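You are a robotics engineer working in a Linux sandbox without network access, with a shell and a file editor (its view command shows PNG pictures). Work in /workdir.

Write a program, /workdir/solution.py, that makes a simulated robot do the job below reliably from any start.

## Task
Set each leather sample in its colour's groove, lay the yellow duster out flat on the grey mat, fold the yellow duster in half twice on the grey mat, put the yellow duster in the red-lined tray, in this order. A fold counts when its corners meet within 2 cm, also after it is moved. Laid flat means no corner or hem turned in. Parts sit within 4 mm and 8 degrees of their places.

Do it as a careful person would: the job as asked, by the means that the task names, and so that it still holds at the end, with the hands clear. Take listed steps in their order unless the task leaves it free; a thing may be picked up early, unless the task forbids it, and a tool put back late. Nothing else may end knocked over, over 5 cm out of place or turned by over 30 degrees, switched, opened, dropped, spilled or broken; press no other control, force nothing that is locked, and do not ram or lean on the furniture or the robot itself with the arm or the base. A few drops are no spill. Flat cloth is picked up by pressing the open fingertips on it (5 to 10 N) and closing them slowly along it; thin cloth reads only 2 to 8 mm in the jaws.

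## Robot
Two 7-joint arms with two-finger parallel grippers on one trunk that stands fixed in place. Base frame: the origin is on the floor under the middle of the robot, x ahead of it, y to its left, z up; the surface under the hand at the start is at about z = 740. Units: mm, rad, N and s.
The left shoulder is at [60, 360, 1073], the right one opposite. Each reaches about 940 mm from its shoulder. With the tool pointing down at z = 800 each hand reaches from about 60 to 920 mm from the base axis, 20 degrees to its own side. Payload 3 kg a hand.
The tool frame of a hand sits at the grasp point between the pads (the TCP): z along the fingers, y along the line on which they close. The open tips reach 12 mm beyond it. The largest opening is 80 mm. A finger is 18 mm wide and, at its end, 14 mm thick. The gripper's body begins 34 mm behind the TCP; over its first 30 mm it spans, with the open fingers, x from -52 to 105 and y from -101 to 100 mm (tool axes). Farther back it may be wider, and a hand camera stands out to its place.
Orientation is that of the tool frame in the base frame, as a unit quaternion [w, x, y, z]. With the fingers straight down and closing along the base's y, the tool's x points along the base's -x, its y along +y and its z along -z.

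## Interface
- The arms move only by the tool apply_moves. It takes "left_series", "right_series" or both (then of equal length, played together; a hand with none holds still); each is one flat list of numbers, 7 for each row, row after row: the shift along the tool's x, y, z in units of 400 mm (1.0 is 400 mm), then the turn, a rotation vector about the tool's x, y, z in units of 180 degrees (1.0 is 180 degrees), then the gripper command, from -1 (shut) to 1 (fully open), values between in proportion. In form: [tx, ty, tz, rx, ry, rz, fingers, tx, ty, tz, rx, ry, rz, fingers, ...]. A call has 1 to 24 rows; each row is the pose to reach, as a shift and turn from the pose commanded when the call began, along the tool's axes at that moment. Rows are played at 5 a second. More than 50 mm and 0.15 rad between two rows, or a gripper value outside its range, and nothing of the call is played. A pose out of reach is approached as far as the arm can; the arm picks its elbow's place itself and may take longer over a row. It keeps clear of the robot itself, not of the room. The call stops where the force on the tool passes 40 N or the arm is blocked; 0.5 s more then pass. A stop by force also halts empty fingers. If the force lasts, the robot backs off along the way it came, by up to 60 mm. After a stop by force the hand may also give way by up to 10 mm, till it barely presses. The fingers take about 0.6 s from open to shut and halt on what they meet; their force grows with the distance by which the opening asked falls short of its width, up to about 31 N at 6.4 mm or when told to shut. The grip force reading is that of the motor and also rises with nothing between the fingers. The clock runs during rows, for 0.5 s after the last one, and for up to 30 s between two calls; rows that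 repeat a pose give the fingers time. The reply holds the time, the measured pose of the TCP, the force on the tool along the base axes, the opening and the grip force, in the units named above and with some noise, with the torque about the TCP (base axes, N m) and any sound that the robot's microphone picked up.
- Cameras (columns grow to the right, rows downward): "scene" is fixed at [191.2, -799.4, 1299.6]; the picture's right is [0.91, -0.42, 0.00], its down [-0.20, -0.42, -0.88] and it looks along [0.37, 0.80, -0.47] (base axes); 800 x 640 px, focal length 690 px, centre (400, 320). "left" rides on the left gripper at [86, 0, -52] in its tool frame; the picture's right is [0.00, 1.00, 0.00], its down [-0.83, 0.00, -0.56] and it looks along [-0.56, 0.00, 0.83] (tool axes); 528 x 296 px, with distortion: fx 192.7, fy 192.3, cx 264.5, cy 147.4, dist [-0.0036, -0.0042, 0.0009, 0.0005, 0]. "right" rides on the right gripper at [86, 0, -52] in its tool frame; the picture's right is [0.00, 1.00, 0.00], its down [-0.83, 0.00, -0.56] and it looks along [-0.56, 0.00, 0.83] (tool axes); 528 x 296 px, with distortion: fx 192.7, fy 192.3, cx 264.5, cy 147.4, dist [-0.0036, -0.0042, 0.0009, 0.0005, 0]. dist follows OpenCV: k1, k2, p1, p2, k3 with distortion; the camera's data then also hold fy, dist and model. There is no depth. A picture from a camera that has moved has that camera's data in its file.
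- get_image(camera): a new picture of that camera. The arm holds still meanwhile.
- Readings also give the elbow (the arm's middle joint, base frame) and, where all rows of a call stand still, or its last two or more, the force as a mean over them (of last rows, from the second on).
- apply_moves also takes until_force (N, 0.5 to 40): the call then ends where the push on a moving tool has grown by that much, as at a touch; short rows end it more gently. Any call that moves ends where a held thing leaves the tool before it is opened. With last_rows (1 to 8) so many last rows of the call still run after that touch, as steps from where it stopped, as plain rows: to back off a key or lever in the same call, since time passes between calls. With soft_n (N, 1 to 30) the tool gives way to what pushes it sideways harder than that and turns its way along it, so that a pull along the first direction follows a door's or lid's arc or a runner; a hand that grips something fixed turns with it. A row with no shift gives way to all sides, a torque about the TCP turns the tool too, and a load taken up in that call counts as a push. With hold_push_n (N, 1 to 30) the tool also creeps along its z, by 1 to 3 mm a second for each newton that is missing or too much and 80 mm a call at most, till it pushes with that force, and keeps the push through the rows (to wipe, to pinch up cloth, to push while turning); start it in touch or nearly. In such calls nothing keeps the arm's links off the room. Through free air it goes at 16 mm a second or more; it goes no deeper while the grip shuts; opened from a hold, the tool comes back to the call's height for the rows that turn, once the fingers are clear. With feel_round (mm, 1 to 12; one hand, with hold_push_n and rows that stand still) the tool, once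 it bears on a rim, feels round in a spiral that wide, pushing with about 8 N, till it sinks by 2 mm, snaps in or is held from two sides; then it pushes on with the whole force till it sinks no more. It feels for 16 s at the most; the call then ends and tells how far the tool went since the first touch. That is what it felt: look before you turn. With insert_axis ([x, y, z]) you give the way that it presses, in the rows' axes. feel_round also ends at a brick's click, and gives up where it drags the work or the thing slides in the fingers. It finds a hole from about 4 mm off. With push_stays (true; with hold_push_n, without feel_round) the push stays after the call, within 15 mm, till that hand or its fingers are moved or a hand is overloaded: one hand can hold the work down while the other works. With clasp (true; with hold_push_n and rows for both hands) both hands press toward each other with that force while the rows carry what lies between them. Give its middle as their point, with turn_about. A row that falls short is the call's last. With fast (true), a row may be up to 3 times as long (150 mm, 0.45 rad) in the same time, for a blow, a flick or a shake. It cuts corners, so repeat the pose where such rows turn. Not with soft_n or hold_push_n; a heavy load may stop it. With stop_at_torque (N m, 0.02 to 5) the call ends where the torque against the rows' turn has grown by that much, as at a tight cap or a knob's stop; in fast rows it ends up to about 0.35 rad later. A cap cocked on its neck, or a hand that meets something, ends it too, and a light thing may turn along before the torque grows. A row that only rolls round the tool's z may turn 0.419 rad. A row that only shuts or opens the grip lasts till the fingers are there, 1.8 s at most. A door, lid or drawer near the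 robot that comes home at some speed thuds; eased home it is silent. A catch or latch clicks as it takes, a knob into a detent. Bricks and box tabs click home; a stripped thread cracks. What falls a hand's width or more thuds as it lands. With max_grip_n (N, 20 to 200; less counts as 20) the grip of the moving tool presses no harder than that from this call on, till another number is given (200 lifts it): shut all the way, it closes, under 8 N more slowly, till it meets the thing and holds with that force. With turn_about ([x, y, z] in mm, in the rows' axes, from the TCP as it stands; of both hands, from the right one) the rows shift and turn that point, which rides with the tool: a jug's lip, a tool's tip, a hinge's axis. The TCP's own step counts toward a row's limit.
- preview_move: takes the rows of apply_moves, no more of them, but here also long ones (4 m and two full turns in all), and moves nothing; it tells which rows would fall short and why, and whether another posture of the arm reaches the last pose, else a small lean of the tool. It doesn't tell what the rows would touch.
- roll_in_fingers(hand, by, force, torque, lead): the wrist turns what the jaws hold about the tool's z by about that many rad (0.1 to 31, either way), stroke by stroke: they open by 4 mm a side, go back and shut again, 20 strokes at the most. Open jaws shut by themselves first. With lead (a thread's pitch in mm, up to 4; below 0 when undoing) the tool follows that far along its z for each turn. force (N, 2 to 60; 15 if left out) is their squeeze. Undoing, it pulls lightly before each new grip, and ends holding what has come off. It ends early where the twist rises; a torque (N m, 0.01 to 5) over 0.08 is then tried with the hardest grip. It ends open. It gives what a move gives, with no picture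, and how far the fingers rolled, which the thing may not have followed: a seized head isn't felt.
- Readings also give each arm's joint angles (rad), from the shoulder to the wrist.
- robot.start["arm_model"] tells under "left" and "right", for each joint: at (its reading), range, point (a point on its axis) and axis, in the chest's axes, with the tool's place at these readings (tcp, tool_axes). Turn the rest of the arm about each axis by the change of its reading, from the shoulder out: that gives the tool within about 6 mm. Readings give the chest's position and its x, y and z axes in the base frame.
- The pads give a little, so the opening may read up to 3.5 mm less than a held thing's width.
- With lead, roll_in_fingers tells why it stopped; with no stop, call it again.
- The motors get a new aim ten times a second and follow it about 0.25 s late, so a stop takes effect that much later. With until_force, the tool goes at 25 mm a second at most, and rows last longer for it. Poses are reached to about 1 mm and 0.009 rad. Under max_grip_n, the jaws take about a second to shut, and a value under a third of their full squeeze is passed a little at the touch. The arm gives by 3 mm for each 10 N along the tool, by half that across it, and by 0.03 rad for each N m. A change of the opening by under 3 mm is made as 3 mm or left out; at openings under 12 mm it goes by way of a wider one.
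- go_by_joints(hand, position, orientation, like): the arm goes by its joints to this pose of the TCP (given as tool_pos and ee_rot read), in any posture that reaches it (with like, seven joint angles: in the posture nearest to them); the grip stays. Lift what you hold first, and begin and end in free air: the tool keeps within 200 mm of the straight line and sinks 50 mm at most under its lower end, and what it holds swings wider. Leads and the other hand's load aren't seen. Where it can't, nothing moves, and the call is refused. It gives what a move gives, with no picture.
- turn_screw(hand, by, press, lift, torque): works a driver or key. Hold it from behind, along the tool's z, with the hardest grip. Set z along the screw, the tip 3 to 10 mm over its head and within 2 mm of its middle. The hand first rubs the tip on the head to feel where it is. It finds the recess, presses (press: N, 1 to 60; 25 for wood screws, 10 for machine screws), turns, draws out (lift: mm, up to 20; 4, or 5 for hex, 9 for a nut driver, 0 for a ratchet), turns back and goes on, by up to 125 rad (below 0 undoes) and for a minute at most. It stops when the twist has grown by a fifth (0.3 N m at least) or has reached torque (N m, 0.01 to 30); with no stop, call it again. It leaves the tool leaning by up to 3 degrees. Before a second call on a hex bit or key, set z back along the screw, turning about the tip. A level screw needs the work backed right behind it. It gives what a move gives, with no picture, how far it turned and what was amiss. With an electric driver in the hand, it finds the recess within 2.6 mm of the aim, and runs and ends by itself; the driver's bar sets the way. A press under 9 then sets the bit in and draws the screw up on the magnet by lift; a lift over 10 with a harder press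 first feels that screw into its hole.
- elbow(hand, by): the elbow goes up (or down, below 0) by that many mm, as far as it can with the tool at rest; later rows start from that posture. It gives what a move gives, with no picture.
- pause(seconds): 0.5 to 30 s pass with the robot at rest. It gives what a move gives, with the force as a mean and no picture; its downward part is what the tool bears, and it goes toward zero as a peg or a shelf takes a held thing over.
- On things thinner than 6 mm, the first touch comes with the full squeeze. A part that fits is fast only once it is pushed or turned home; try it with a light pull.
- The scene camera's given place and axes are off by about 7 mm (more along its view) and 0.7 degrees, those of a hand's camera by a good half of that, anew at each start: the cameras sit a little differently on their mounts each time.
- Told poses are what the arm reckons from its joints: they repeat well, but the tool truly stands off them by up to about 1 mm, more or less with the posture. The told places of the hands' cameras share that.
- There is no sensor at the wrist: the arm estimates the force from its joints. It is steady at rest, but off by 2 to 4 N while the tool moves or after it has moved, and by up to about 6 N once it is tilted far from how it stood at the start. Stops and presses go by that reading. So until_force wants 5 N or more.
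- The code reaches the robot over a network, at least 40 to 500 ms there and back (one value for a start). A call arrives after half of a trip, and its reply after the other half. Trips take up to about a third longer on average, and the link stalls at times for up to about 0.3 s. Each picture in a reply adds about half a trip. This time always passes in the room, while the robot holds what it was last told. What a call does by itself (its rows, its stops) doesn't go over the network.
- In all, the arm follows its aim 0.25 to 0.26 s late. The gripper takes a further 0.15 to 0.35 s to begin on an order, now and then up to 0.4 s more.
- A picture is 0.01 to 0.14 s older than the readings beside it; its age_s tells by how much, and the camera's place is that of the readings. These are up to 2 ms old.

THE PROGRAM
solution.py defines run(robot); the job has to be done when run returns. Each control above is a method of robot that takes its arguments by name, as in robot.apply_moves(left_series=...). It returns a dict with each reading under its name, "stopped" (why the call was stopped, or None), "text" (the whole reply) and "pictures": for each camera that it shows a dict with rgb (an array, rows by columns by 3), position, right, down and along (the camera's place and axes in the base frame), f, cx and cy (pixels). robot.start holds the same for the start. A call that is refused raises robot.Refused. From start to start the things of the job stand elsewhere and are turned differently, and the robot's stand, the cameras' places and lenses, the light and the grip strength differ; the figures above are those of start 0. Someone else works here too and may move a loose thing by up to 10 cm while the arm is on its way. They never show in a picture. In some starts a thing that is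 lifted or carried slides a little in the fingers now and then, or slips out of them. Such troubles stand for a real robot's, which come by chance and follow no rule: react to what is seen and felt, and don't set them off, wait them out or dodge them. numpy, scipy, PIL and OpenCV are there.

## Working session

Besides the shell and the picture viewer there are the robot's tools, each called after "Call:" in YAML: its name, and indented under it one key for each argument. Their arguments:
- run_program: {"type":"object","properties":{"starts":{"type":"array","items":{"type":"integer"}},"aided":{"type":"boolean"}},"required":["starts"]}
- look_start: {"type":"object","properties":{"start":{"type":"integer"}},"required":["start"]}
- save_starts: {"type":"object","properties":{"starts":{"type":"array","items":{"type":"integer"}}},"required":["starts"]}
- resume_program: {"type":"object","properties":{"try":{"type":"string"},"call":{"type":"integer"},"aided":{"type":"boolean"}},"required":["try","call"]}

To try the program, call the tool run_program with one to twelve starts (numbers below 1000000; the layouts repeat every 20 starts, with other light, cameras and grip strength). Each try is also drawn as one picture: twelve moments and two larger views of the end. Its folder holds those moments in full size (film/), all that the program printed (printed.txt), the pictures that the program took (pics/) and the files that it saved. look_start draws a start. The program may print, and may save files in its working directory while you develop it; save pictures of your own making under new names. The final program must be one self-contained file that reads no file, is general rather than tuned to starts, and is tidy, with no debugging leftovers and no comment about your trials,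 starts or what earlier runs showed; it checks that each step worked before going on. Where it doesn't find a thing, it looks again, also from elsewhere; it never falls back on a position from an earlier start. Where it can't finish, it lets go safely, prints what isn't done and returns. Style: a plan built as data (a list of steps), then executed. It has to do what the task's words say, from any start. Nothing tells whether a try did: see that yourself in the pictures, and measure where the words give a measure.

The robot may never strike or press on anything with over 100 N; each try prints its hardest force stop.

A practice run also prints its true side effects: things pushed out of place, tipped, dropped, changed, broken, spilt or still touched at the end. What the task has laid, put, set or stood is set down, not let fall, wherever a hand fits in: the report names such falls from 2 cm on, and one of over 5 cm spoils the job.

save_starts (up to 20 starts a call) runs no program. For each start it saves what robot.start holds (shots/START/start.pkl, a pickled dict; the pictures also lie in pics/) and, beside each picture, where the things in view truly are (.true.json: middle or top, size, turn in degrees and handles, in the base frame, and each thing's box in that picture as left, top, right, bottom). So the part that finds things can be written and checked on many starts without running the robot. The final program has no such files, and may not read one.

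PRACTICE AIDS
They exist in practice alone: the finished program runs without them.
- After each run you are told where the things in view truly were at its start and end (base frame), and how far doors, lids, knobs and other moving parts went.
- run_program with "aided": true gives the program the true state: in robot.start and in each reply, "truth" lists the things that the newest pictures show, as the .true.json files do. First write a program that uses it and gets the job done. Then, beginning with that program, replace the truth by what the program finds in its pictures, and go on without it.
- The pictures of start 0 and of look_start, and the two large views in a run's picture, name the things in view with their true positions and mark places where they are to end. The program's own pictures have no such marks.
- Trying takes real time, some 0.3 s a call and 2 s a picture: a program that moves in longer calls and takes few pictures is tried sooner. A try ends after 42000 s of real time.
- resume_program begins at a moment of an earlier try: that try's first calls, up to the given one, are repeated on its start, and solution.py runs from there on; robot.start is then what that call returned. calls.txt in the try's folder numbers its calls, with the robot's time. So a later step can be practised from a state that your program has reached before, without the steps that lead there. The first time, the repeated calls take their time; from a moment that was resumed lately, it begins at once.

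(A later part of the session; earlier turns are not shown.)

View /workdir/v/t.png

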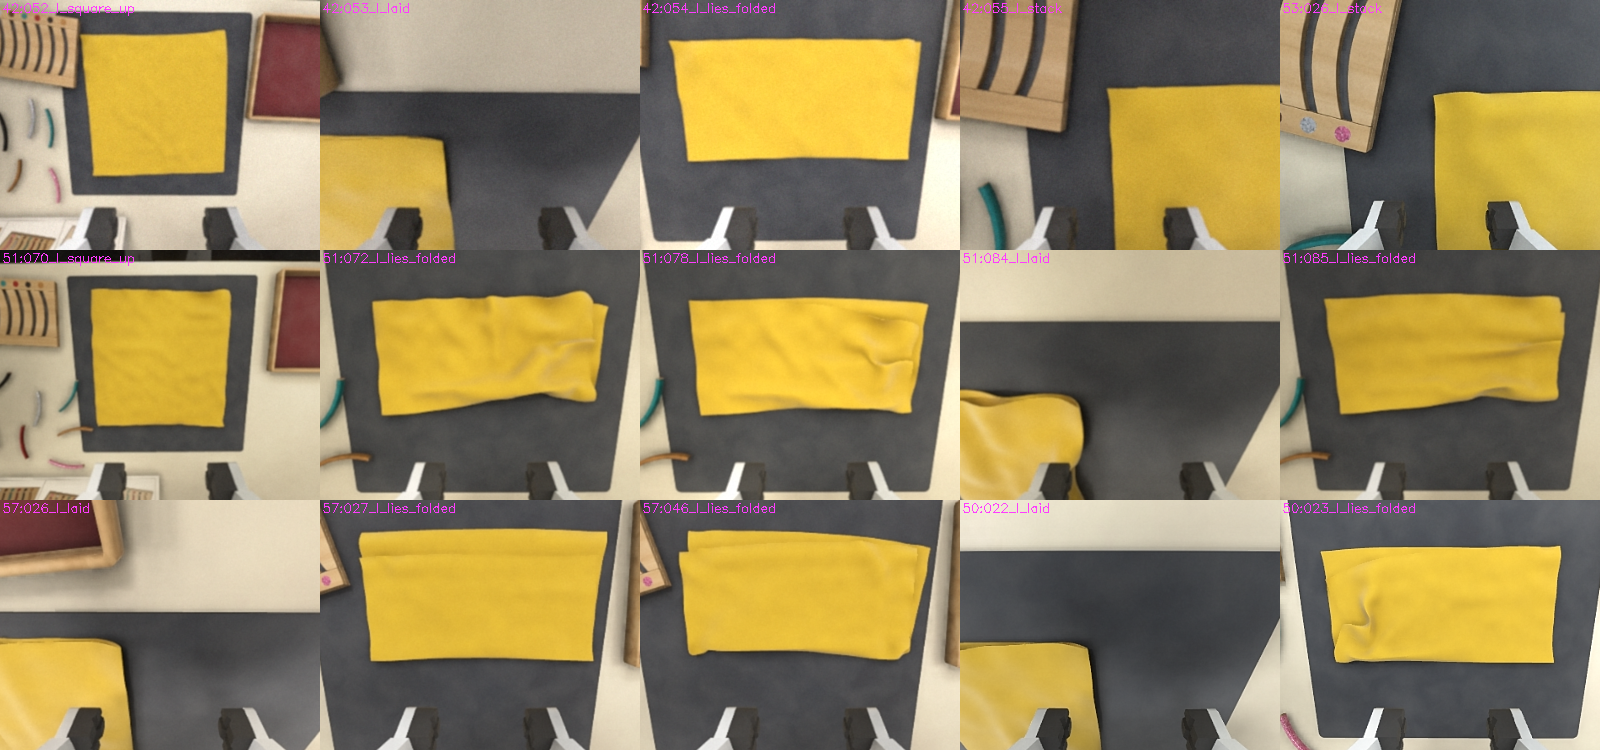

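```bash
cd /workdir/src; wc -l *.py; cat final.sh b.sh; cat cloth.py
```

```text
   251 board.py
   587 cloth.py
   323 core.py
    97 debug.py
    65 plan.py
   374 samples.py
   197 shape.py
   178 sight.py
   116 site.py
     1 state.py
    29 x1.py
    19 x10.py
    35 x11.py
     7 x12.py
    19 x13.py
    18 x14.py
    20 x15.py
    29 x16.py
    19 x17.py
     6 x18.py
    21 x19.py
    13 x2.py
     6 x20.py
    16 x21.py
    27 x22.py
    30 x23.py
    16 x24.py
    21 x25.py
     5 x26.py
    14 x27.py
    25 x28.py
    11 x29.py
    12 x3.py
    15 x30.py
    17 x4.py
    18 x5.py
    28 x6.py
    18 x7.py
    29 x8.py
     7 x9.py
    29 xr.py
  2768 total
#!/bin/bash
cd /workdir/src; cat core.py sight.py board.py site.py samples.py shape.py cloth.py plan.py | grep -v '#DBG$' > ../solution.py; python3 -m py_compile ../solution.py && echo built final
#!/bin/bash
cd /workdir/src; ./build.sh core.py sight.py board.py site.py samples.py shape.py cloth.py plan.py debug.py state.py xr.py "$@"


# ---------------------------------------------------------------- the duster: grips and strokes

HANDS = (("left", 1), ("right", -1))


class ClothHands:
    """The ways in which the hands look at, take, lay down and smooth the duster."""

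    DEPTH = 36.0            # how far from its edge a scoop holds the cloth
    SEARCH_SPOTS = ((150, 280), (0, 0), (-60, 280), (100, -200), (220, 420))

    def __init__(self, site):
        self.site, self.arms = site, site.arms
        self.spot = None        # where the duster is thought to be
        self.outline = None     # as last seen; None once the duster has been handled
        self.hitches = 0        # since the duster was last laid out

    def holds(self, side):
        return self.arms.grip[side] < 8 and self.arms.width(side) > 0.7

    def look_down(self, spot, distance, side="left"):
        """A view of the spot from as nearly straight above as the arm reaches."""
        site = self.site
        poses = [vantage(at(spot, site.table), distance, site.mat[2], pitch, 44) for pitch in range(23, -18, -5)]
        site.travel(side, next((pose for pose in poses if within_reach(side, pose)), poses[-1]), 90)
        return self.arms.look(side)

    def survey(self, distance=430):
        """The duster's whole outline, seen from above with the hands out of the way."""
        site = self.site
        site.stand_back(["right"])
        for spot in [self.spot] * (self.spot is not None) + [site.point(*spot) for spot in self.SEARCH_SPOTS]:
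            for _ in range(3):
                outline = trace_duster(self.look_down(spot, distance), site.table + 4)
                if outline is None:
                    break
                centred = length(outline.middle - spot[:2]) < distance / 5
                spot = outline.middle
                if outline.whole and centred:
                    self.spot = spot
                    dbg_cloth(self, outline)  #DBG
                    return outline
                distance += 0 if outline.whole or not centred else 70
        raise Hitch("the yellow duster is not found")

    def glance(self, side, spot):
        """The outline as far as this hand sees it while the other one holds on to the duster."""
        outline = trace_duster(self.look_down(spot, 400, side), self.site.table + 4)
        if outline is None or not any(map(self.holds, SIDES)):
            raise Hitch("the duster is not where it was laid")
        dbg_cloth(self, outline)  #DBG
        return outline

    @staticmethod
    def footprint(spot, turn, opening):
        """Two rows of points along the way that the fingertips sweep, from the back of one to the back of the other."""
        across = np.r_[-opening / 2 - 14, np.linspace(-opening / 2, opening / 2, 7), opening / 2 + 14]
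        return placed([[(x, y) for y in across] for x in (-9, 9)], np.r_[spot[:2], turn[0]])

    def room(self, points):
        """How far the points stay from the tray's walls and the board."""
        site = self.site
        walls = np.abs(square_distance(local(points, site.tray), TRAY_HALF_SIZE - TRAY_WALL / 2)) - TRAY_WALL / 2
        return min(walls.min(), square_distance(local(points, site.board), BOARD_HALF_SIZE).min())

    def fingers_fit(self, spot, turn, opening):
        """Whether fingertips set down round the spot can shut without meeting the tray, the board or the mat's edge."""
        tips = self.footprint(spot, turn, opening)
        beyond_mat = on_mat(tips, self.site.mat).min(0)
        return self.room(tips) > 4 and (opening < 15 or beyond_mat[1:-1].max() < -2 or beyond_mat.min() > 2)

    def first_fit(self, spots, turn, opening):
        return next((spot for spot in spots if self.fingers_fit(spot, turn, opening)), spots[0])

    def can_pinch(self, side, spot, turn, opening=44):
        return within_reach(side, tips_to(at(spot, self.site.table), turn)) and self.fingers_fit(spot, turn, opening)

    def press(self, side, spot, turn, opening, hover=50):
        """Sets the fingertips on the cloth at the spot. Returns the TCP's place at the touch."""
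        site, arms = self.site, self.arms
        if not self.fingers_fit(spot, turn, opening):
            raise Hitch("the tray or the board is in the fingers' way")
        spot = spot[:2] - TIP * attitude(turn)[:2, 2]
        level = site.contact[side] + 9 * math.sin(math.radians(abs(turn[1])))
        if square_distance(local(spot, site.tray), TRAY_HALF_SIZE) < 0:
            level += TRAY_FLOOR
        site.travel(side, To(at(spot, level + 12), turn, opening), hover + TIP)
        return arms.touch(side, spot, turn, level - 4, level + 8)

    def pinch(self, side, spot, turn, opening, drift, hover, lean=0.0):
        """Presses the fingertips on the cloth and shuts them slowly along it; drift steers where they meet.

        Once the cloth has buckled, the hand leans farther by that much, on to the fingertip that travels.
        """
        arms, start = self.arms, self.press(side, spot, turn, opening, hover) - (0, 0, 1)
        sweep = [(width, 0) for width in np.linspace(opening, 12, 1 + round((opening - 12) / 4))]
        clamp = [(0, rise) for rise in (1, 1.5, 2, 2, 2.5, 2.5, 3, 3)]

        def pose(width, rise, rub):
            shut = opening - max(width, 3)
            return To(start + at(drift * shut / 2, rise) + rub * attitude(turn)[:, 0],
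                      leaning(turn, -drift, lean * np.clip((32 - width) / 16, 0, 1)), width)

        for stroke, rub in ((sweep, 0.6), (clamp, 0.3), ([(0, 6), (0, 8)], 0)):
            with suppress(Hitch):
                arms.go(side, *(pose(*row, rub * (-1) ** i) for i, row in enumerate(stroke)))
        print('w%.1f' % arms.width(side), end=' ')  #DBG
        return self.holds(side)

    def scoop(self, side, edge, turn, outward, lean, depth=DEPTH):
        """Takes all layers at a point of their edge: one fingertip pins them, and the other one pushes them up."""
        turn, opening = leaning(turn, outward, lean), depth + 8
        spot = self.first_fit([edge + (shift - depth / 2) * outward for shift in (4, 2, 0, -2)], turn, opening)
        return self.pinch(side, spot, turn, opening, -outward, 30, 3.0)

    def scoop_firmly(self, side, edge, turn, outward):
        """Scoops up an edge, anew if it is missed or jams crosswise in the jaws. Returns how deep it is held."""
        for depth, widest in ((self.DEPTH, 7), (self.DEPTH + 7, 7), (self.DEPTH + 3, 14)):
            if self.scoop(side, edge, turn, outward, 2.2, depth) and 1.2 < self.arms.width(side) < widest:
                return depth
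            self.arms.go(side, To(grip=20), To(self.arms.pos(side) + at(10 * outward, 0), grip=40))
            self.press(side, edge - (depth + 12) * outward, leaning(turn, -outward, 1), 14, 38)
            self.stretch([side], outward)
            tell(self, 'again', side)  #DBG
        raise Hitch("the fingers did not catch the layers")

    def stretch(self, sides, onward):
        """Opens the pressed fingertips so that one pins the layers while the other one smooths them onward."""
        arms = self.arms
        starts = {side: arms.pos(side) for side in sides}
        for stroke in ([(width, 0) for width in range(18, 79, 4)], [(78, 35)]):
            arms.move({side: [To(starts[side] + at((width / 2 - 7) * onward, rise), grip=width) for width, rise in stroke]
                       for side in sides}, 10)

    def drop_edge(self, sides, onward):
        """Lets go of a scooped edge, which points onward."""
        self.arms.move({side: [To(self.arms.pos(side) + at(shift * onward, rise), grip=width)
                               for shift, rise, width in ((6, -1, 14), (16, -1, 34), (15, 0, 34), (13, 32, 34))]
                        for side in sides}, 10)

    def catch(self, side, spot, turn, inward, opening=44, drift=0.0, hover=50):
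        """Pinches the cloth at the spot or, failing that, farther inward."""
        depth = 0
        while depth < 48:
            if not self.fingers_fit(spot + depth * inward, turn, opening):
                depth += 2
            elif self.pinch(side, spot + depth * inward, turn, opening, drift * (depth < 10) * inward, hover):
                return
            else:
                depth += 16
        raise Hitch("the fingers did not catch the cloth")

    @staticmethod
    def across(along, natural):
        """The turn at which the fingers shut across a direction; of the two ways round, the one nearer to natural."""
        return natural + wrap(bearing(along) - natural, 180), 0, 0

    def corner_grasp(self, corner, edge, natural):
        """The spot and the turn for taking a corner by one of its edges, with one fingertip beside the cloth."""
        along, turn = corner.hems[edge], self.across(corner.hems[edge], natural)
        spots = [corner.tip + inset * along + 12 * corner.inward(edge) for inset in (16, 21, 26, 31)]
        return self.first_fit(spots, turn, 44), turn

    def take_corner(self, side, corner, edge, natural):
        self.catch(side, *self.corner_grasp(corner, edge, natural), corner.inward(edge), drift=0.75)

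    def pair(self, frame, x, z, span, grip=None, pitch=0.0):
        """Both hands facing each other, span apart across the frame's x axis."""
        return {side: To(at(placed(vec(x, sign * span / 2), frame), self.site.table + z), (frame[2] - sign * 90, pitch, 0), grip)
                for side, sign in HANDS}

    def both(self, *pairs, **options):
        return self.arms.move({side: [pair[side] for pair in pairs] for side in SIDES}, **options)

    def between_hands(self):
        """The frame of pair() that the hands stand in, and their span."""
        left, right = (self.arms.pos(side)[:2] for side in SIDES)
        return np.r_[(left + right) / 2, wrap(bearing(left - right) - 90)], length(left - right)

    def raise_and_carry(self, frame, x, z, span, pitch=0.0, rise_first=1.0):
        """Lifts what both hands hold and takes it to x of the frame; a share rise_first of the lift comes first."""
        low = self.arms.pos("left")[2] - self.site.table
        start = np.r_[self.between_hands()[0], low + rise_first * (z - low)]
        goal = np.r_[placed(vec(x, 0), frame), frame[2], z]
        count = max(4, math.ceil(abs(goal[2] - start[2]) / 6))
        self.both(*(self.pair(between[:3], 0, between[3], span, None, pitch)
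                    for between in np.linspace(start, goal, count + 1)), step=24)

    def wipe_off(self, frame, x, span, distance, z):
        """Opens the fingers and strokes on by the distance at the height z, which lays down the part that they held."""
        self.arms.move({side: [To(grip=20)] for side in SIDES})
        self.both(*(self.pair(frame, x + shift, height, span, grip) for shift, height, grip in (
            (4, z + 2, 40), (0.65 * distance, z, 60), (distance, z, 60), (distance, 60, 60))), step=10)

    def let_go(self):
        """Lowers whatever the hands hold to just over the table, opens them and raises them."""
        site, arms = self.site, self.arms
        self.outline = None
        self.hitches += 1
        holding = [side for side in SIDES if self.holds(side)]
        if holding:
            shift = site.point(0, 0) - np.mean([arms.pos(side) for side in holding], axis=0)
            shift *= min(arms.pos(side)[2] for side in holding) > site.table + 100
            arms.move({side: [To(at(arms.pos(side) + shift, arms.pos(side)[2])),
                              To(at(arms.pos(side) + shift, site.table + 45))] for side in holding}, step=25)
        arms.move({side: [To(arms.pos(side) + (0, 0, 4), grip=30), To(grip=60), To(arms.pos(side) + (0, 0, 5)),
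                          To(site.raised(side))] for side in SIDES}, step=25)


# ---------------------------------------------------------------- the duster: spreading, folding, putting away

class Folder(ClothHands):
    """Lays the duster out flat, folds it twice and puts it in the tray."""

    FAR_LIMIT = 165.0   # how far beyond the mat's middle a low hand may go
    NEAR_LIMIT = 315.0  # how near to the robot's middle low hands can face each other
    EASY_REACH = 570.0  # how far from the robot's middle one hand works best behind the other
    PITCH = -16.0       # keeps the wrists apart when the hands work close together
    ASIDE = -20.0       # the pitch at which one hand holds on while the other one comes near
    PLAY = 14.5         # how far apart corners may seem from above; they may also curl up by a centimetre
    PAGE_TURN = ((0.02, 23), (0.07, 44), (0.15, 62), (0.27, 76), (0.4, 80), (0.52, 74), (0.9, 14), (1, 0))

    def __init__(self, site):
        super().__init__(site)
        self.openings = 0       # how often the duster has been opened up from a heap or a fold
        self.layings = 0        # how often it has been laid down afresh since then
        self.folds = 0
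        self.meeting = (-1, -1)  # the place, as in Outline.box_corners, where the folded duster's own corners meet
        self.beneath = None     # where the corners lie that the second fold has covered
        self.stacks = {}        # the corners of the present outline that have been looked at closely

    def seen(self):
        if self.outline is None:
            self.outline, self.stacks = self.survey(260 if self.folds else 430), {}
        return self.outline

    def handle(self):
        """The present outline, which is forgotten since the duster is about to be moved."""
        outline, self.outline = self.seen(), None
        return outline

    def find_tray(self):
        site = self.site
        site.stand_back(["right"])
        for spot in [site.tray] * (site.tray is not None) + [site.point(*spot) for spot in self.SEARCH_SPOTS[2::-1]]:
            for distance in (340, 260, 260):
                pose = spot_tray(self.look_down(spot, distance), site.table)
                if pose is None:
                    break
                if distance < 300 and length(pose[:2] - spot[:2]) < 25:
                    site.tray = pose
                    return
< truncated lines 302-381 >
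...BG
        self.both(self.pair(frame, start, 294, span, pitch=pitch), self.pair(frame, end - 40, 38, span, pitch=pitch),
                  self.pair(frame, end, 23, span, pitch=pitch), step=22)
        self.spot = placed(vec(end - 130, 0), frame)
        return span

    def lay_out(self):
        """Lays down the duster, held by the corners of a hem."""
        lane, end = self.lane(), self.FAR_LIMIT - 40
        self.wipe_off(lane, end, self.hang_and_lay(lane, 264, end, -6), 40, 21)
        self.hitches = 0

    # ---- from an open sheet to a flat one

    def is_flat(self):
        return self.lies_flat() and abs(self.seen().skew()) < 8

    def lies_flat(self):
        outline = self.seen()
        corners = outline.box_corners().values()
        return (outline.cover > 0.938 and outline.box()[1].min() > DUSTER_SIDE - 8 and outline.dent() < 11
                and all(corner.flaw < 8 for corner in corners) and on_mat(outline.points, self.site.mat).max() < 15)

    def smooth(self, hem, shifts):
        """Strokes the corners of a hem down with the shut fingertips, and draws them on by {side: shift}."""
        site, arms = self.site, self.arms
        turns = {side: hem.turn(sign) for side, sign in HANDS}
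        spots = {side: self.first_fit([hem.ends[side].tip - inset * sign * hem.along - 11 * hem.outward
                                       for inset in range(9, 40, 3)], turns[side], 0) for side, sign in HANDS}
        if not all(self.can_pinch(side, spots[side], turns[side], 0) for side in SIDES):
            return
        arms.move({side: [To(at(spots[side] - 20 * sign * hem.along - 36 * hem.outward, site.contact[side] + rise), turns[side], 0)
                          for rise in (60, 12)] for side, sign in HANDS})
        arms.move({side: [To(at(spots[side] - 16 * sign * hem.along - 30 * hem.outward, site.contact[side] + 5)),
                          To(at(spots[side], site.contact[side] + 4.5))] for side, sign in HANDS}, step=6)
        starts = {side: arms.touch(side, spots[side], turns[side], site.contact[side] - 4, site.contact[side] + 8)
                  for side in SIDES}
        ends = {side: starts[side] + at(shifts[side] + 2 * sign * hem.along, -0.5) for side, sign in HANDS}
        arms.move({side: [To(starts[side] - (0, 0, 0.5)), To(ends[side]), To(ends[side] + (0, 0, 6)), To(ends[side] + (0, 0, 60))]
                   for side in SIDES}, step=10)

    def draw_straight(self):
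        """Draws the sheet toward the robot by its near corners, which turns out its far hem and lines it up with the lane."""
        hem, lane = self.handle().hems()["near"], self.lane()
        room = [min(172 + local(end.tip, self.site.mat)[0], length(end.tip - SHOULDERS[side][:2]) - 285)
                for side, end in hem.ends.items()]
        pull, middle = np.clip(min(room), 2, 45), local(hem.middle, lane)
        faults = {side: vec(local(end.tip, lane)[0] - middle[0], middle[1]) for side, end in hem.ends.items()}
        self.smooth(hem, {side: placed(vec(-pull, 0) - np.clip(faults[side], -pull / 3, pull / 3), vec(0, 0, lane[2]))
                          for side in SIDES})

    def square_up(self):
        """Smooths the far corners, and slides them along their hem till the sheet is square."""
        for _ in range(2):
            outline = self.handle()
            hem = outline.hems()["far"]
            shift = 4 * hem.outward - np.clip(outline.skew(), -20, 20) * hem.along
            self.smooth(hem, dict.fromkeys(SIDES, shift))
            if abs(self.seen().skew()) < 4.5 or not self.lies_flat():
                return

    def grasps(self, hem):
        """For each hand, the corner of the hem, the edge to take it by and the yaw to come near."""
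        return {side: (hem.ends[side], hem.ends[side].edge_toward(hem.ends[side].tip - sign * hem.along), hem.turn(sign)[0])
                for side, sign in HANDS}

    def lay_again(self, hem):
        """Takes the sheet up by the corners of a hem and lays it down afresh."""
        site = self.site
        self.handle()
        self.layings += 1
        self.arms.move({side: [To(site.clear_of_leaflet(at(hem.ends[side].tip, site.table + 90)), hem.turn(sign), 44)]
                        for side, sign in HANDS})
        for side, grasp in self.grasps(hem).items():
            self.take_corner(side, *grasp)
        self.lay_out()

    def unfold(self, hem):
        """Takes a duster that is folded once by its upper layer alone, and lays it out."""
        self.handle()
        self.layings = 0
        spots = {side: hem.ends[side].tip - 22 * sign * hem.along - 46 * hem.outward for side, sign in HANDS}
        self.arms.move({side: [To(at(spots[side], self.site.table + 90), hem.turn(sign), 44)] for side, sign in HANDS})
        for side, sign in HANDS:
            self.catch(side, spots[side], hem.turn(sign), -hem.outward)
        self.lay_out()

    def spread(self):
        """Brings the duster one stage nearer to lying flat."""
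        folds, self.folds, self.beneath = self.folds, 0, None
        if self.site.tray is None:
            self.find_tray()
        outline = self.seen()
        hems = outline.hems()
        # The far hem is the one that was held last: if that did not make the sheet flat, the near one is better.
        flaws = {place: hems[place].flaw + extra for place, extra in (("near", 0), ("far", 20))
                 if all(self.can_pinch(side, *self.corner_grasp(*grasp)) for side, grasp in self.grasps(hems[place]).items())}
        place = min(flaws, key=flaws.get, default=None)
        print('flaws', {k: round(v) for k, v in flaws.items()}, end=' ')  #DBG
        if folds == 1 and outline.cover > 0.42 and hems["near"].flaw < 40:
            self.unfold(hems["near"])
        elif outline.cover < 0.58 or place is None or flaws[place] > 70 or self.hitches > 1 or self.layings > 3:
            self.open_up()
        else:
            self.lay_again(hems[place])
        outline = self.seen()
        near = outline.hems()["near"]
        if outline.cover > 0.88 and near.flaw < 30 and abs(local(outline.middle, self.lane())[1]) < 15:
            self.draw_straight()
            self.square_up()

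    # ---- folding

    def stack(self, place):
        """The layers at a corner of the folded duster, from a close look."""
        outline = self.seen()
        if place not in self.stacks:
            tip, yaw = outline.box_corners()[place].tip, outline.box()[0][2]
            ways = -np.array(place)[:, None] * [heading(yaw), heading(yaw + 90)]
            close = trace_duster(self.look_down(tip + 10 * ways.sum(0), 150), self.site.table + 7)
            if close is None:
                raise Hitch("the duster is not where it was seen")
            self.stacks[place] = close.stack(tip, ways)
            print('s%d,%d' % tuple(self.stacks[place].setbacks), end=' ')  #DBG
        return self.stacks[place]

    def lies_folded(self, folds):
        """Whether the duster has been folded that often, and no layer or corner stands out from the others."""
        if self.folds != folds:
            return False
        outline = self.seen()
        excess = outline.box()[1] - DUSTER_SIDE * vec(0.5, 1 / folds)
        if excess.min() < -6 or outline.cover * 2 ** folds < 0.9 or outline.dent() > 14 or outline.inner_edges() > 150:
            return False
        for place in [self.meeting] + [(-1, 1)] * (folds == 1):
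            stack = self.stack(place)
            overhang = 0 if self.beneath is None else self.beneath - stack.tip + 2
            print('o', np.round(overhang), end=' ')  #DBG
            if length(np.maximum(np.maximum(1.3 * excess, overhang), stack.setbacks)) > self.PLAY:
                return False
        return True

    def is_folded(self, folds):
        return self.lies_folded(folds) and on_mat(self.seen().points, self.site.mat).max() < 25

    def is_put_away(self):
        return self.lies_folded(2) and square_distance(local(self.seen().points, self.site.tray), TRAY_HALF_SIZE).max() < 5

    def fold_first(self):
        """Lifts the sheet by the middles of its side hems, and draws it down doubled till the hems trail behind."""
        site, outline, lane = self.site, self.handle(), self.lane()
        corners = outline.box_corners()
        middles = {side: outline.nearest((corners[1, sign].tip + corners[-1, sign].tip) / 2) for side, sign in HANDS}
        along = unit(middles["left"] - middles["right"])
        turns = {side: (bearing(along) - 90 - sign * 90, 0, 0) for side, sign in HANDS}
        self.arms.move({side: [To(at(middles[side], site.table + 90), turns[side], 46)] for side in SIDES})
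        # The far half will be the lower layer, which has the longer way round the crease.
        for side, sign in HANDS:
            self.catch(side, middles[side] - 18 * sign * along + 5 * leftward(along), turns[side], -sign * along, 46)
        span, end = self.between_hands()[1] - 1, np.clip(self.EASY_REACH - lane[0], -40, 60)
        start = max(end - 260, self.NEAR_LIMIT - lane[0])
        self.raise_and_carry(lane, start, 165, span)
        self.both(*(self.pair(lane, x, z, span) for x, z in ((start, 164), (start + 10, 142), (start + 140, 40), (end, 23))),
                  step=15)
        self.wipe_off(lane, end, span, 38, 28)
        tell(self, 'laid')  #DBG
        # A stroke just over the top layer drives any ruck out at the hems.
        self.both(*(self.pair(lane, x, z, span - 4, 0) for x, z in ((end - 10, 50), (end - 30, 21), (end - 150, 20), (end - 150, 60))),
                  step=12)
        self.spot, self.folds, self.meeting = placed(vec(end - 55, 0), lane), 1, (-1, -1)

    def fold_second(self):
        """Turns the strip's left half over like a page: one hand has both hems' corners, the other one the crease."""
        site, arms, beneath, outline = self.site, self.arms, self.stack(self.meeting).tip, self.handle()
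        corners, yaw = outline.box_corners(), outline.box()[0][2]
        ahead, onward = heading(yaw), heading(yaw - 90)
        places = {side: -sign if self.lane()[1] < 0 else sign for side, sign in HANDS}
        near, far = sorted(SIDES, key=places.get)
        edges = {side: corners[x, 1].tip - 19 * x * ahead for side, x in places.items()}
        turns = {side: (yaw - sign * 90 * (places[side] + 1), self.ASIDE, 0) for side, sign in HANDS}
        site.stand_back([far])
        depths = {near: self.scoop_firmly(near, edges[near], (yaw, 0, 0), -onward)}
        arms.go(near, tips_to(arms.tips(near), turns[near]))
        beside = site.clear_of_leaflet(at(edges[far] + 70 * ahead - 80 * places["left"] * onward, site.table + 130))
        arms.go(far, To(beside, turns[far], 44), To(at(edges[far] + 30 * ahead + 14 * onward, site.table + 90)))
        # The first scoop has drawn the other corner toward it.
        drawn = trace_duster(arms.look(far), site.table + 4) or outline
        edges[far] = drawn.nearest(drawn.farthest(ahead - onward) - 19 * ahead - 4 * onward)
        print('drawn', (edges[far] - corners[1, 1].tip).round(), end=' ')  #DBG
        arms.go(far, To(at(edges[far] + 4 * ahead + 14 * onward, site.table + 45)))
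        depths[far] = self.scoop_firmly(far, edges[far], turns[far], -onward)
        starts = {side: arms.tips(side) for side in SIDES}
        # The hem between the hands stays a little slack, or it would be pulled through the fingers.
        ends = {side: at(corners[x, -1].tip - (23 * x + 9) * ahead - (depths[side] - 1) * onward, site.table + 13)
                for side, x in places.items()}
        tell(self, 'scooped', near)  #DBG
        # The way down is flat, so that the crease comes to its place only at the very end.
        arms.move({side: [tips_to(starts[side] + share * (ends[side] - starts[side]) + (0, 0, rise), turns[side])
                          for share, rise in self.PAGE_TURN] for side in SIDES}, step=14)
        tell(self, 'turned', near)  #DBG
        self.drop_edge(SIDES, onward)
        turns = {side: leaning((turns[side][0], self.PITCH, 0), -onward, 1) for side in SIDES}
        arms.move({side: [tips_to(ends[side] + at(-28 * onward, 32), turns[side], 14)] for side in SIDES})
        for side in SIDES:
            self.press(side, ends[side][:2] - 28 * onward, turns[side], 14, 14)
        self.stretch(SIDES, onward)
        arms.move({side: [To(arms.pos(side) + at(30 * x * ahead - 80 * onward, 110))] for side, x in places.items()})
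        self.spot, self.folds, self.beneath = outline.middle + 75 * onward, 2, beneath
        self.unflap()
        self.pat()

    def unflap(self):
        """Strokes a turned-back flap of the folded duster's top layer to where the corners meet."""
        if self.seen().inner_edges() < 350:
            return
        outline = self.handle()
        tip = outline.box_corners()[self.meeting].tip
        inward = unit(outline.middle - tip)
        turn = self.across(leftward(inward), 0)
        for depth in (175, 130, 85):
            if self.room(self.footprint(tip + (depth - 32) * inward, turn, 78)) > 4:
                self.press("left", tip + depth * inward, leaning(turn, inward, 1), 14, 38)
                self.stretch(["left"], -inward)

    def pat(self):
        """Presses the folded duster's corners together."""
        outline = self.handle()
        tip = outline.box_corners()[self.meeting].tip
        inward = unit(outline.middle - tip)
        turn = self.across(leftward(inward), 0)
        if self.fingers_fit(tip + 22 * inward, turn, 0):
            self.press("left", tip + 22 * inward, turn, 0, 38)
            self.arms.wait(3)

    def put_away(self):
        """Draws the folded duster over the tray's rim by the corner where its creases meet, which ties all layers."""
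        site, arms = self.site, self.arms
        self.outline = None
        self.find_tray()
        outline = self.handle()
        outward = -unit(placed(self.meeting, vec(0, 0, outline.box()[0][2])))
        if not self.scoop("left", outline.farthest(outward), (bearing(outward) - 90, 0, 0), outward, 3.0, 42):
            raise Hitch("the fingers did not catch the folded duster")
        tell(self, 'got')  #DBG
        # The duster trails like a cart, so the hand swings wide to bring it in along the tray's diagonal.
        # It turns no sooner than the duster does, since a twist pleats the layers and shifts them.
        way = ((195, -200, 35, -45, 0), (190, -115, 60, -25, 0), (125, -35, 75, 5, 0), (40, 15, 70, 30, 5),
               (-55, 57, 28, 45, 10))
        self.spot, self.meeting, self.beneath = site.tray[:2], (1, -1), None
        arms.go("left", *(To(at(placed(vec(x, y), site.tray), site.table + z), (site.tray[2] + yaw, pitch, 0))
                          for x, y, z, yaw, pitch in way), step=12)
        tell(self, 'down')  #DBG
        arms.go("left", *(To(arms.pos("left") + at(shift * heading(site.tray[2] + 135), rise), grip=18)
                          for shift, rise in ((4, -1), (10, -1), (10, 40))), step=10)
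```

```bash
cd /workdir/src; cat core.py plan.py
```

```text
"""Sets the leather samples in their grooves, then spreads, folds and puts away the duster.

Lengths are in mm and angles in degrees, in the robot's base frame, unless a comment says otherwise.
"""
import math
from collections import namedtuple
from contextlib import suppress
from functools import partial

import cv2
import numpy as np
from scipy import ndimage, optimize
from scipy.spatial.transform import Rotation

SIDES = ("left", "right")
USUAL_TABLE = 740.0
TIP = 12.3                                  # the fingertips reach this far beyond the TCP
CAMERA_AT = np.array([86.5, 0.0, -52.0])    # a hand camera's place in the tool frame
FINGERS_DOWN = np.diag([-1.0, 1.0, -1.0])
SHOULDERS = {"left": (60.0, 360.0, 1073.0), "right": (60.0, -360.0, 1073.0)}
WRIST_BEHIND, WRIST_ASIDE = 207.0, 88.0     # the wrist's place from the TCP, along and across the fingers
WRIST_RANGE = (226.0, 710.0)                # from the shoulder
LOWEST_YAW = {"left": -225.0, "right": -135.0}


class Hitch(Exception):
    """A move or a check has failed; the step may be attempted again."""


class Slip(Hitch):
    """The fingers have lost what they held."""


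class Short(Hitch):
    """An arm has fallen short of a pose."""


# ---------------------------------------------------------------- geometry

def vec(*parts):
    return np.array(parts, float)


def unit(v):
    return np.asarray(v, float) / np.linalg.norm(v)


def length(v):
    return float(np.linalg.norm(v))


def at(point, z):
    return vec(point[0], point[1], z)


def heading(angle):
    return vec(math.cos(math.radians(angle)), math.sin(math.radians(angle)))


def bearing(v):
    return math.degrees(math.atan2(v[1], v[0]))


def leftward(v):
    return vec(-v[1], v[0])


def wrap(angle, period=360.0):
    return (angle + period / 2) % period - period / 2


def placed(points, pose):
    """Points of a thing's own frame in the outer frame, given its pose (x, y, yaw)."""
    points = np.array(points, float)
    ahead = heading(pose[2])
    points[..., :2] = points[..., :1] * ahead + points[..., 1:2] * leftward(ahead) + pose[:2]
    return points


def local(points, pose):
    """Points of the outer frame in the frame of a thing with the pose (x, y, yaw)."""
    ahead = heading(pose[2])
    return (np.asarray(points, float)[..., :2] - pose[:2]) @ np.array([ahead, leftward(ahead)]).T


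def attitude(turn):
    """The tool's axes for (yaw, pitch, roll); at zero the fingers point down and the camera is on the robot's side."""
    return Rotation.from_euler("ZYX", turn, degrees=True).as_matrix() @ FINGERS_DOWN


def turn_of(axes, yaw):
    """The (yaw, pitch, roll) of the tool's axes, with the yaw nearest to the given one."""
    turn = Rotation.from_matrix(axes @ FINGERS_DOWN).as_euler("ZYX", degrees=True)
    turn[0] = yaw + wrap(turn[0] - yaw)
    return turn


def leaning(turn, direction, angle):
    """The turn of a hand that leans by the angle, with its wrist toward the level direction."""
    lean = Rotation.from_rotvec(angle * at(leftward(direction), 0), degrees=True).as_matrix()
    return turn_of(lean @ attitude(turn), turn[0])


def yaw_facing(side, direction):
    """The yaw, within the arm's range, at which the hand's camera looks along the direction."""
    return (bearing(direction) - LOWEST_YAW[side]) % 360 + LOWEST_YAW[side]


To = namedtuple("To", "pos turn grip", defaults=(None, None, None))


def tips_to(point, turn, grip=None):
    """The hand's pose that has the fingertips at the point."""
    return To(point - TIP * attitude(turn)[:, 2], turn, grip)


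def vantage(target, distance, yaw, pitch=23.0, grip=None):
    """The hand's pose that has the target in the middle of the free part of its camera's picture."""
    axes = attitude((yaw, pitch, 0.0))
    sight = axes @ vec(-math.sin(math.radians(23)), 0.0, math.cos(math.radians(23)))
    return To(target - distance * sight - axes @ CAMERA_AT, (yaw, pitch, 0.0), grip)


def overreach(side, pos, turn):
    """How far, and which way, the wrist would lie outside the shell that the arm reaches with ease."""
    along = attitude(turn)[:, 2]
    arm = pos - WRIST_BEHIND * along - SHOULDERS[side]
    arm -= WRIST_ASIDE * unit(arm - (arm @ along) * along)
    excess = arm - np.clip(length(arm), *WRIST_RANGE) * unit(arm)
    return excess if length(arm) > WRIST_RANGE[0] else at(excess, 0)


def within_reach(side, pose):
    return length(overreach(side, pose.pos, pose.turn)) < 0.5


# ---------------------------------------------------------------- cameras

class View:
    """A picture with its camera's geometry; mount corrects the camera's told pose, and gain its colour cast."""

    FINGER_ROW = 200

    def __init__(self, picture, mount, gain):
        self.picture, self.gain = picture, gain
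        self.rgb = np.asarray(picture["rgb"])
        u, _, vt = np.linalg.svd(np.array([picture["right"], picture["down"], picture["along"]], float))
        told = u @ vt
        self.axes = Rotation.from_rotvec(mount[3:], degrees=True).as_matrix() @ told
        self.eye = np.array(picture["position"], float) + mount[:3] @ told
        self.focal = vec(picture["f"], picture.get("fy", picture["f"]))
        self.middle = vec(picture["cx"], picture["cy"])
        self.dist = np.array(picture.get("dist", np.zeros(5)), float)

    def project(self, points):
        seen = (np.asarray(points, float) - self.eye) @ self.axes.T
        depth = np.maximum(seen[..., 2], 1e-3)
        x, y = seen[..., 0] / depth, seen[..., 1] / depth
        k1, k2, p1, p2, k3 = self.dist
        r2 = np.minimum(x * x + y * y, 3.0)
        gain = 1 + r2 * (k1 + r2 * (k2 + r2 * k3))
        bent = np.stack([x * gain + 2 * p1 * x * y + p2 * (r2 + 2 * x * x),
                         y * gain + 2 * p2 * x * y + p1 * (r2 + 2 * y * y)], -1)
        return bent * self.focal + self.middle

    def on_level(self, pixels, z):
        """Where the rays through the pixels meet the level z."""
        matrix = np.array([[self.focal[0], 0, self.middle[0]], [0, self.focal[1], self.middle[1]], [0, 0, 1]])
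        flat = cv2.undistortPoints(np.asarray(pixels, float).reshape(-1, 1, 2), matrix, self.dist).reshape(-1, 2)
        rays = np.c_[flat, np.ones(len(flat))] @ self.axes
        return self.eye + rays * (z - self.eye[2]) / rays[:, 2:]

    def shows(self, pixels):
        """Which pixels lie in the picture and clear of the hand's own fingers."""
        rows, columns = self.rgb.shape[:2]
        u, v = pixels[..., 0], pixels[..., 1]
        return (u > 2) & (u < columns - 3) & (v > 2) & (v < self.FINGER_ROW)

    def colours(self, pixels):
        """The picture's colours at an array (rows, columns, 2) of pixels."""
        grid = pixels.astype(np.float32)
        return cv2.remap(self.rgb * np.float32(self.gain), grid[..., 0], grid[..., 1], cv2.INTER_LINEAR,
                         borderMode=cv2.BORDER_REPLICATE)

    def white(self):
        """The lightness of the table, on the scale of tones()."""
        return float(np.log(np.percentile(self.rgb[:self.FINGER_ROW:2, ::2].mean(-1), 90) + 8))


# ---------------------------------------------------------------- arms

class Arms:
    """Plays waypoints on one or both arms and keeps their latest readings."""

    def __init__(self, robot):
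        self.robot = robot
        self.reading = robot.start
        self.grip = {side: self.width(side) if self.width(side) > 12 else 0.0 for side in SIDES}
        self.mount = {side: np.zeros(6) for side in SIDES}
        self.gain = {side: np.ones(3) for side in SIDES}
        self.stuck = set()      # the arms that have fallen short of a pose
        self.yaw = {side: 0.0 for side in SIDES}
        for side in SIDES:
            self.yaw[side] = yaw_facing(side, heading(self.turn(side)[0]))

    def pos(self, side):
        return np.array(self.reading[side + "_tool_pos"], float)

    def axes(self, side):
        w, x, y, z = self.reading[side + "_ee_rot"]
        return Rotation.from_quat([x, y, z, w]).as_matrix()

    def tips(self, side):
        return self.pos(side) + TIP * self.axes(side)[:, 2]

    def turn(self, side):
        return turn_of(self.axes(side), self.yaw[side])

    def width(self, side):
        return self.reading[side + "_gripper_width"]

    def look(self, side):
        return View(self.robot.get_image(camera=side)["pictures"][side], self.mount[side], self.gain[side])

    def wait(self, seconds=0.5):
        self.reading = self.robot.pause(seconds=seconds)

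    def untwist(self, side, pose):
        """If the arm has wandered into an awkward posture, takes it by its joints to the pose, with the elbow up."""
        joints = self.reading[side + "_joint angles"]
        if abs(joints[2]) < 0.7 and abs(joints[4]) < 1.4 and side not in self.stuck:
            return
        pos = pose.pos - overreach(side, pose.pos, pose.turn)
        offset, mirror = (pos - SHOULDERS[side])[:2], -1 if side == "left" else 1
        upright = [mirror * math.radians(bearing(offset)), (length(offset) - 520) / 400, 0, joints[3], 0, 1.0,
                   mirror * math.radians(bearing(offset) - pose.turn[0])]
        x, y, z, w = Rotation.from_matrix(attitude(pose.turn)).as_quat().tolist()
        self.stuck.discard(side)
        try:
            self.reading = self.robot.go_by_joints(hand=side, position=pos.tolist(), orientation=[w, x, y, z], like=upright)
            self.yaw[side] = pose.turn[0]
        except self.robot.Refused:
            print('refused', end=' ')  #DBG
            self.reading = self.robot.elbow(hand=side, by=200)
        print('untwist', joints, self.reading[side + "_joint angles"], self.reading['stopped'], end=' ')  #DBG

    @staticmethod
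    def _leg(now, aims, step):
        """The rows from one waypoint to the next: kept within reach, and shorter where a hand is low over the table."""
        paths, effort = {side: np.linspace(now[side], aims[side], 31) for side in aims}, np.full(30, 1e-6)
        for side, path in paths.items():
            path[1:, :3] -= [overreach(side, state[:3], state[3:6]) for state in path[1:]]
            change = np.diff(path, axis=0)
            steps = np.where(path[1:, 2] < USUAL_TABLE + 40, min(step, 15), step)
            effort = np.max([effort, np.linalg.norm(change[:, :3], axis=1) / steps,
                             np.linalg.norm(change[:, 3:6], axis=1) / 7.5], axis=0)
        spent = np.r_[0, np.cumsum(effort)]
        marks = np.linspace(0, spent[-1], math.ceil(spent[-1]) + 1)[1:]
        return {side: np.stack([np.interp(marks, spent, column) for column in path.T], -1) for side, path in paths.items()}

    def _states(self, ways, step):
        """Cuts the waypoints into rows of (x, y, z, yaw, pitch, roll, grip), equally many for each hand."""
        now = {side: np.r_[self.pos(side), self.turn(side), self.grip[side]] for side in ways}
        states = {side: [] for side in ways}
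        for i in range(max(map(len, ways.values()))):
            aims = {side: now[side].copy() for side in ways}
            for side, way in ways.items():
                for part, value in zip((slice(0, 3), slice(3, 6), slice(6, 7)), way[min(i, len(way) - 1)]):
                    if value is not None:
                        aims[side][part] = value
            if any(length(aims[side] - now[side]) > 1e-6 for side in ways):
                for side, rows in self._leg(now, aims, step).items():
                    states[side] += list(rows)
                    now[side] = rows[-1]
        return states

    def _series(self, side, states):
        origin, axes = self.pos(side), self.axes(side)
        series = []
        for state in states:
            series += list((state[:3] - origin) @ axes / 400)
            series += list(Rotation.from_matrix(axes.T @ attitude(state[3:6])).as_rotvec() / math.pi)
            series.append(np.clip(state[6] / 40 - 1, -1, 1))
        return [float(number) for number in series]

    def move(self, ways, step=40.0, **options):
        """Plays {side: [To, ...]}. Tells whether a touch that was asked for ended it; any other stop is a Hitch."""
        states = self._states(ways, step)
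        count = max(map(len, states.values()))
        for rows in np.array_split(range(count), math.ceil(count / 22)) if count else ():
            part = {side: [states[side][row] for row in rows] for side in ways}
            series = {side + "_series": self._series(side, part[side]) for side in ways}
            try:
                self.reading = self.robot.apply_moves(**series, **options)
            except self.robot.Refused as refusal:
                raise Hitch(f"a move was refused: {refusal}") from refusal
            stopped = self.reading["stopped"]
            for side in ways:
                self.yaw[side] = part[side][-1][3]
                self.grip[side] = self.width(side) if stopped and self.width(side) > 12 else part[side][-1][6]
            if stopped and "as much as was asked" in stopped:
                return True
            if stopped:
                raise (Slip if "left the tool" in stopped else Hitch)(stopped)
            short = {side for side in ways if length(self.pos(side) - part[side][-1][:3]) > 15}
            self.stuck |= short
            if short:
                print('SHORT', [(s, part[s][-1].round(), self.pos(s).round(), self.reading[s + "_joint angles"]) for s in short], ' '.join(l for l in self.reading['text'].split(chr(10)) if not l.startswith(('left_', 'right_', 'time', 'chest', 'truth')))[:200])  #DBG
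                raise Short("an arm can't follow the way")
        return False

    def go(self, side, *way, **options):
        return self.move({side: way}, **options)

    def touch(self, side, spot, turn, lowest, highest):
        """Lowers the TCP over the spot till the hand feels a touch below highest, or reaches lowest."""
        if length(self.pos(side)[:2] - spot[:2]) > 10:
            raise Hitch("the hand does not reach the spot")
        for _ in range(4):
            self.go(side, To(at(spot, lowest), turn), step=2.0, until_force=5)
            if self.pos(side)[2] < highest:
                break
        return self.pos(side)


# ---------------------------------------------------------------- the plan

# A step's act is repeated, at most so many attempts, till its done holds; let_go frees the hands after a hitch.
# A step that builds on the one before it goes back to that one if its result has been lost.
Step = namedtuple("Step", "goal done act let_go attempts builds_on", defaults=(False,))


def build_plan(site, sorter, folder):
    samples = len(GROOVE_APEXES)
    return [
        Step("find the grey mat", site.has_bearings, site.get_bearings, site.stand_back, 4),
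        *(Step(f"set leather sample {count} of {samples} in its groove",
               partial(sorter.seated, count), sorter.set_next, sorter.let_go, 8) for count in range(1, samples + 1)),
        Step("make room on the mat", sorter.has_made_room, sorter.make_room, sorter.let_go, 3),
        Step("lay the duster out flat on the mat", folder.is_flat, folder.spread, folder.let_go, 60),
        Step("fold the duster in half", partial(folder.is_folded, 1), folder.fold_first, folder.let_go, 16, True),
        Step("fold the duster in half again", partial(folder.is_folded, 2), folder.fold_second, folder.let_go, 12, True),
        Step("put the duster in the red-lined tray", folder.is_put_away, folder.put_away, folder.let_go, 9, True),
        Step("see that the samples still sit in their grooves", sorter.still_seated, sorter.set_next, sorter.let_go, 4),
    ]


def persist(action):
    """Carries out a move to safety, and takes it up again if it is stopped."""
    for _ in range(3):
        try:
            return action()
        except Hitch as hitch:
            print(f"While letting go: {hitch}")


def execute(plan):
    """Works through the plan, and returns the steps that are not done."""
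    left, index = [step.attempts for step in plan], 0
    while index < len(plan):
        step = plan[index]
        try:
            if step.done():
                index += 1
                continue
            if left[index] and step.builds_on and not plan[index - 1].done():
                index -= 1
                continue
            if left[index]:
                print('\n>>', step.act.__name__, end=': ')  #DBG
                step.act()
        except Hitch as hitch:
            print(f"Could not {step.goal} yet: {hitch}")
            persist(step.let_go)
        if not left[index]:
            break
        left[index] -= 1
    return plan[index:]


def run(robot):
    site = Site(robot)
    undone = execute(build_plan(site, Sorter(site), Folder(site)))
    persist(site.stand_back)
    for step in undone:
        print(f"Not done: {step.goal}")
    if not undone:
        print("The job is done.")
```

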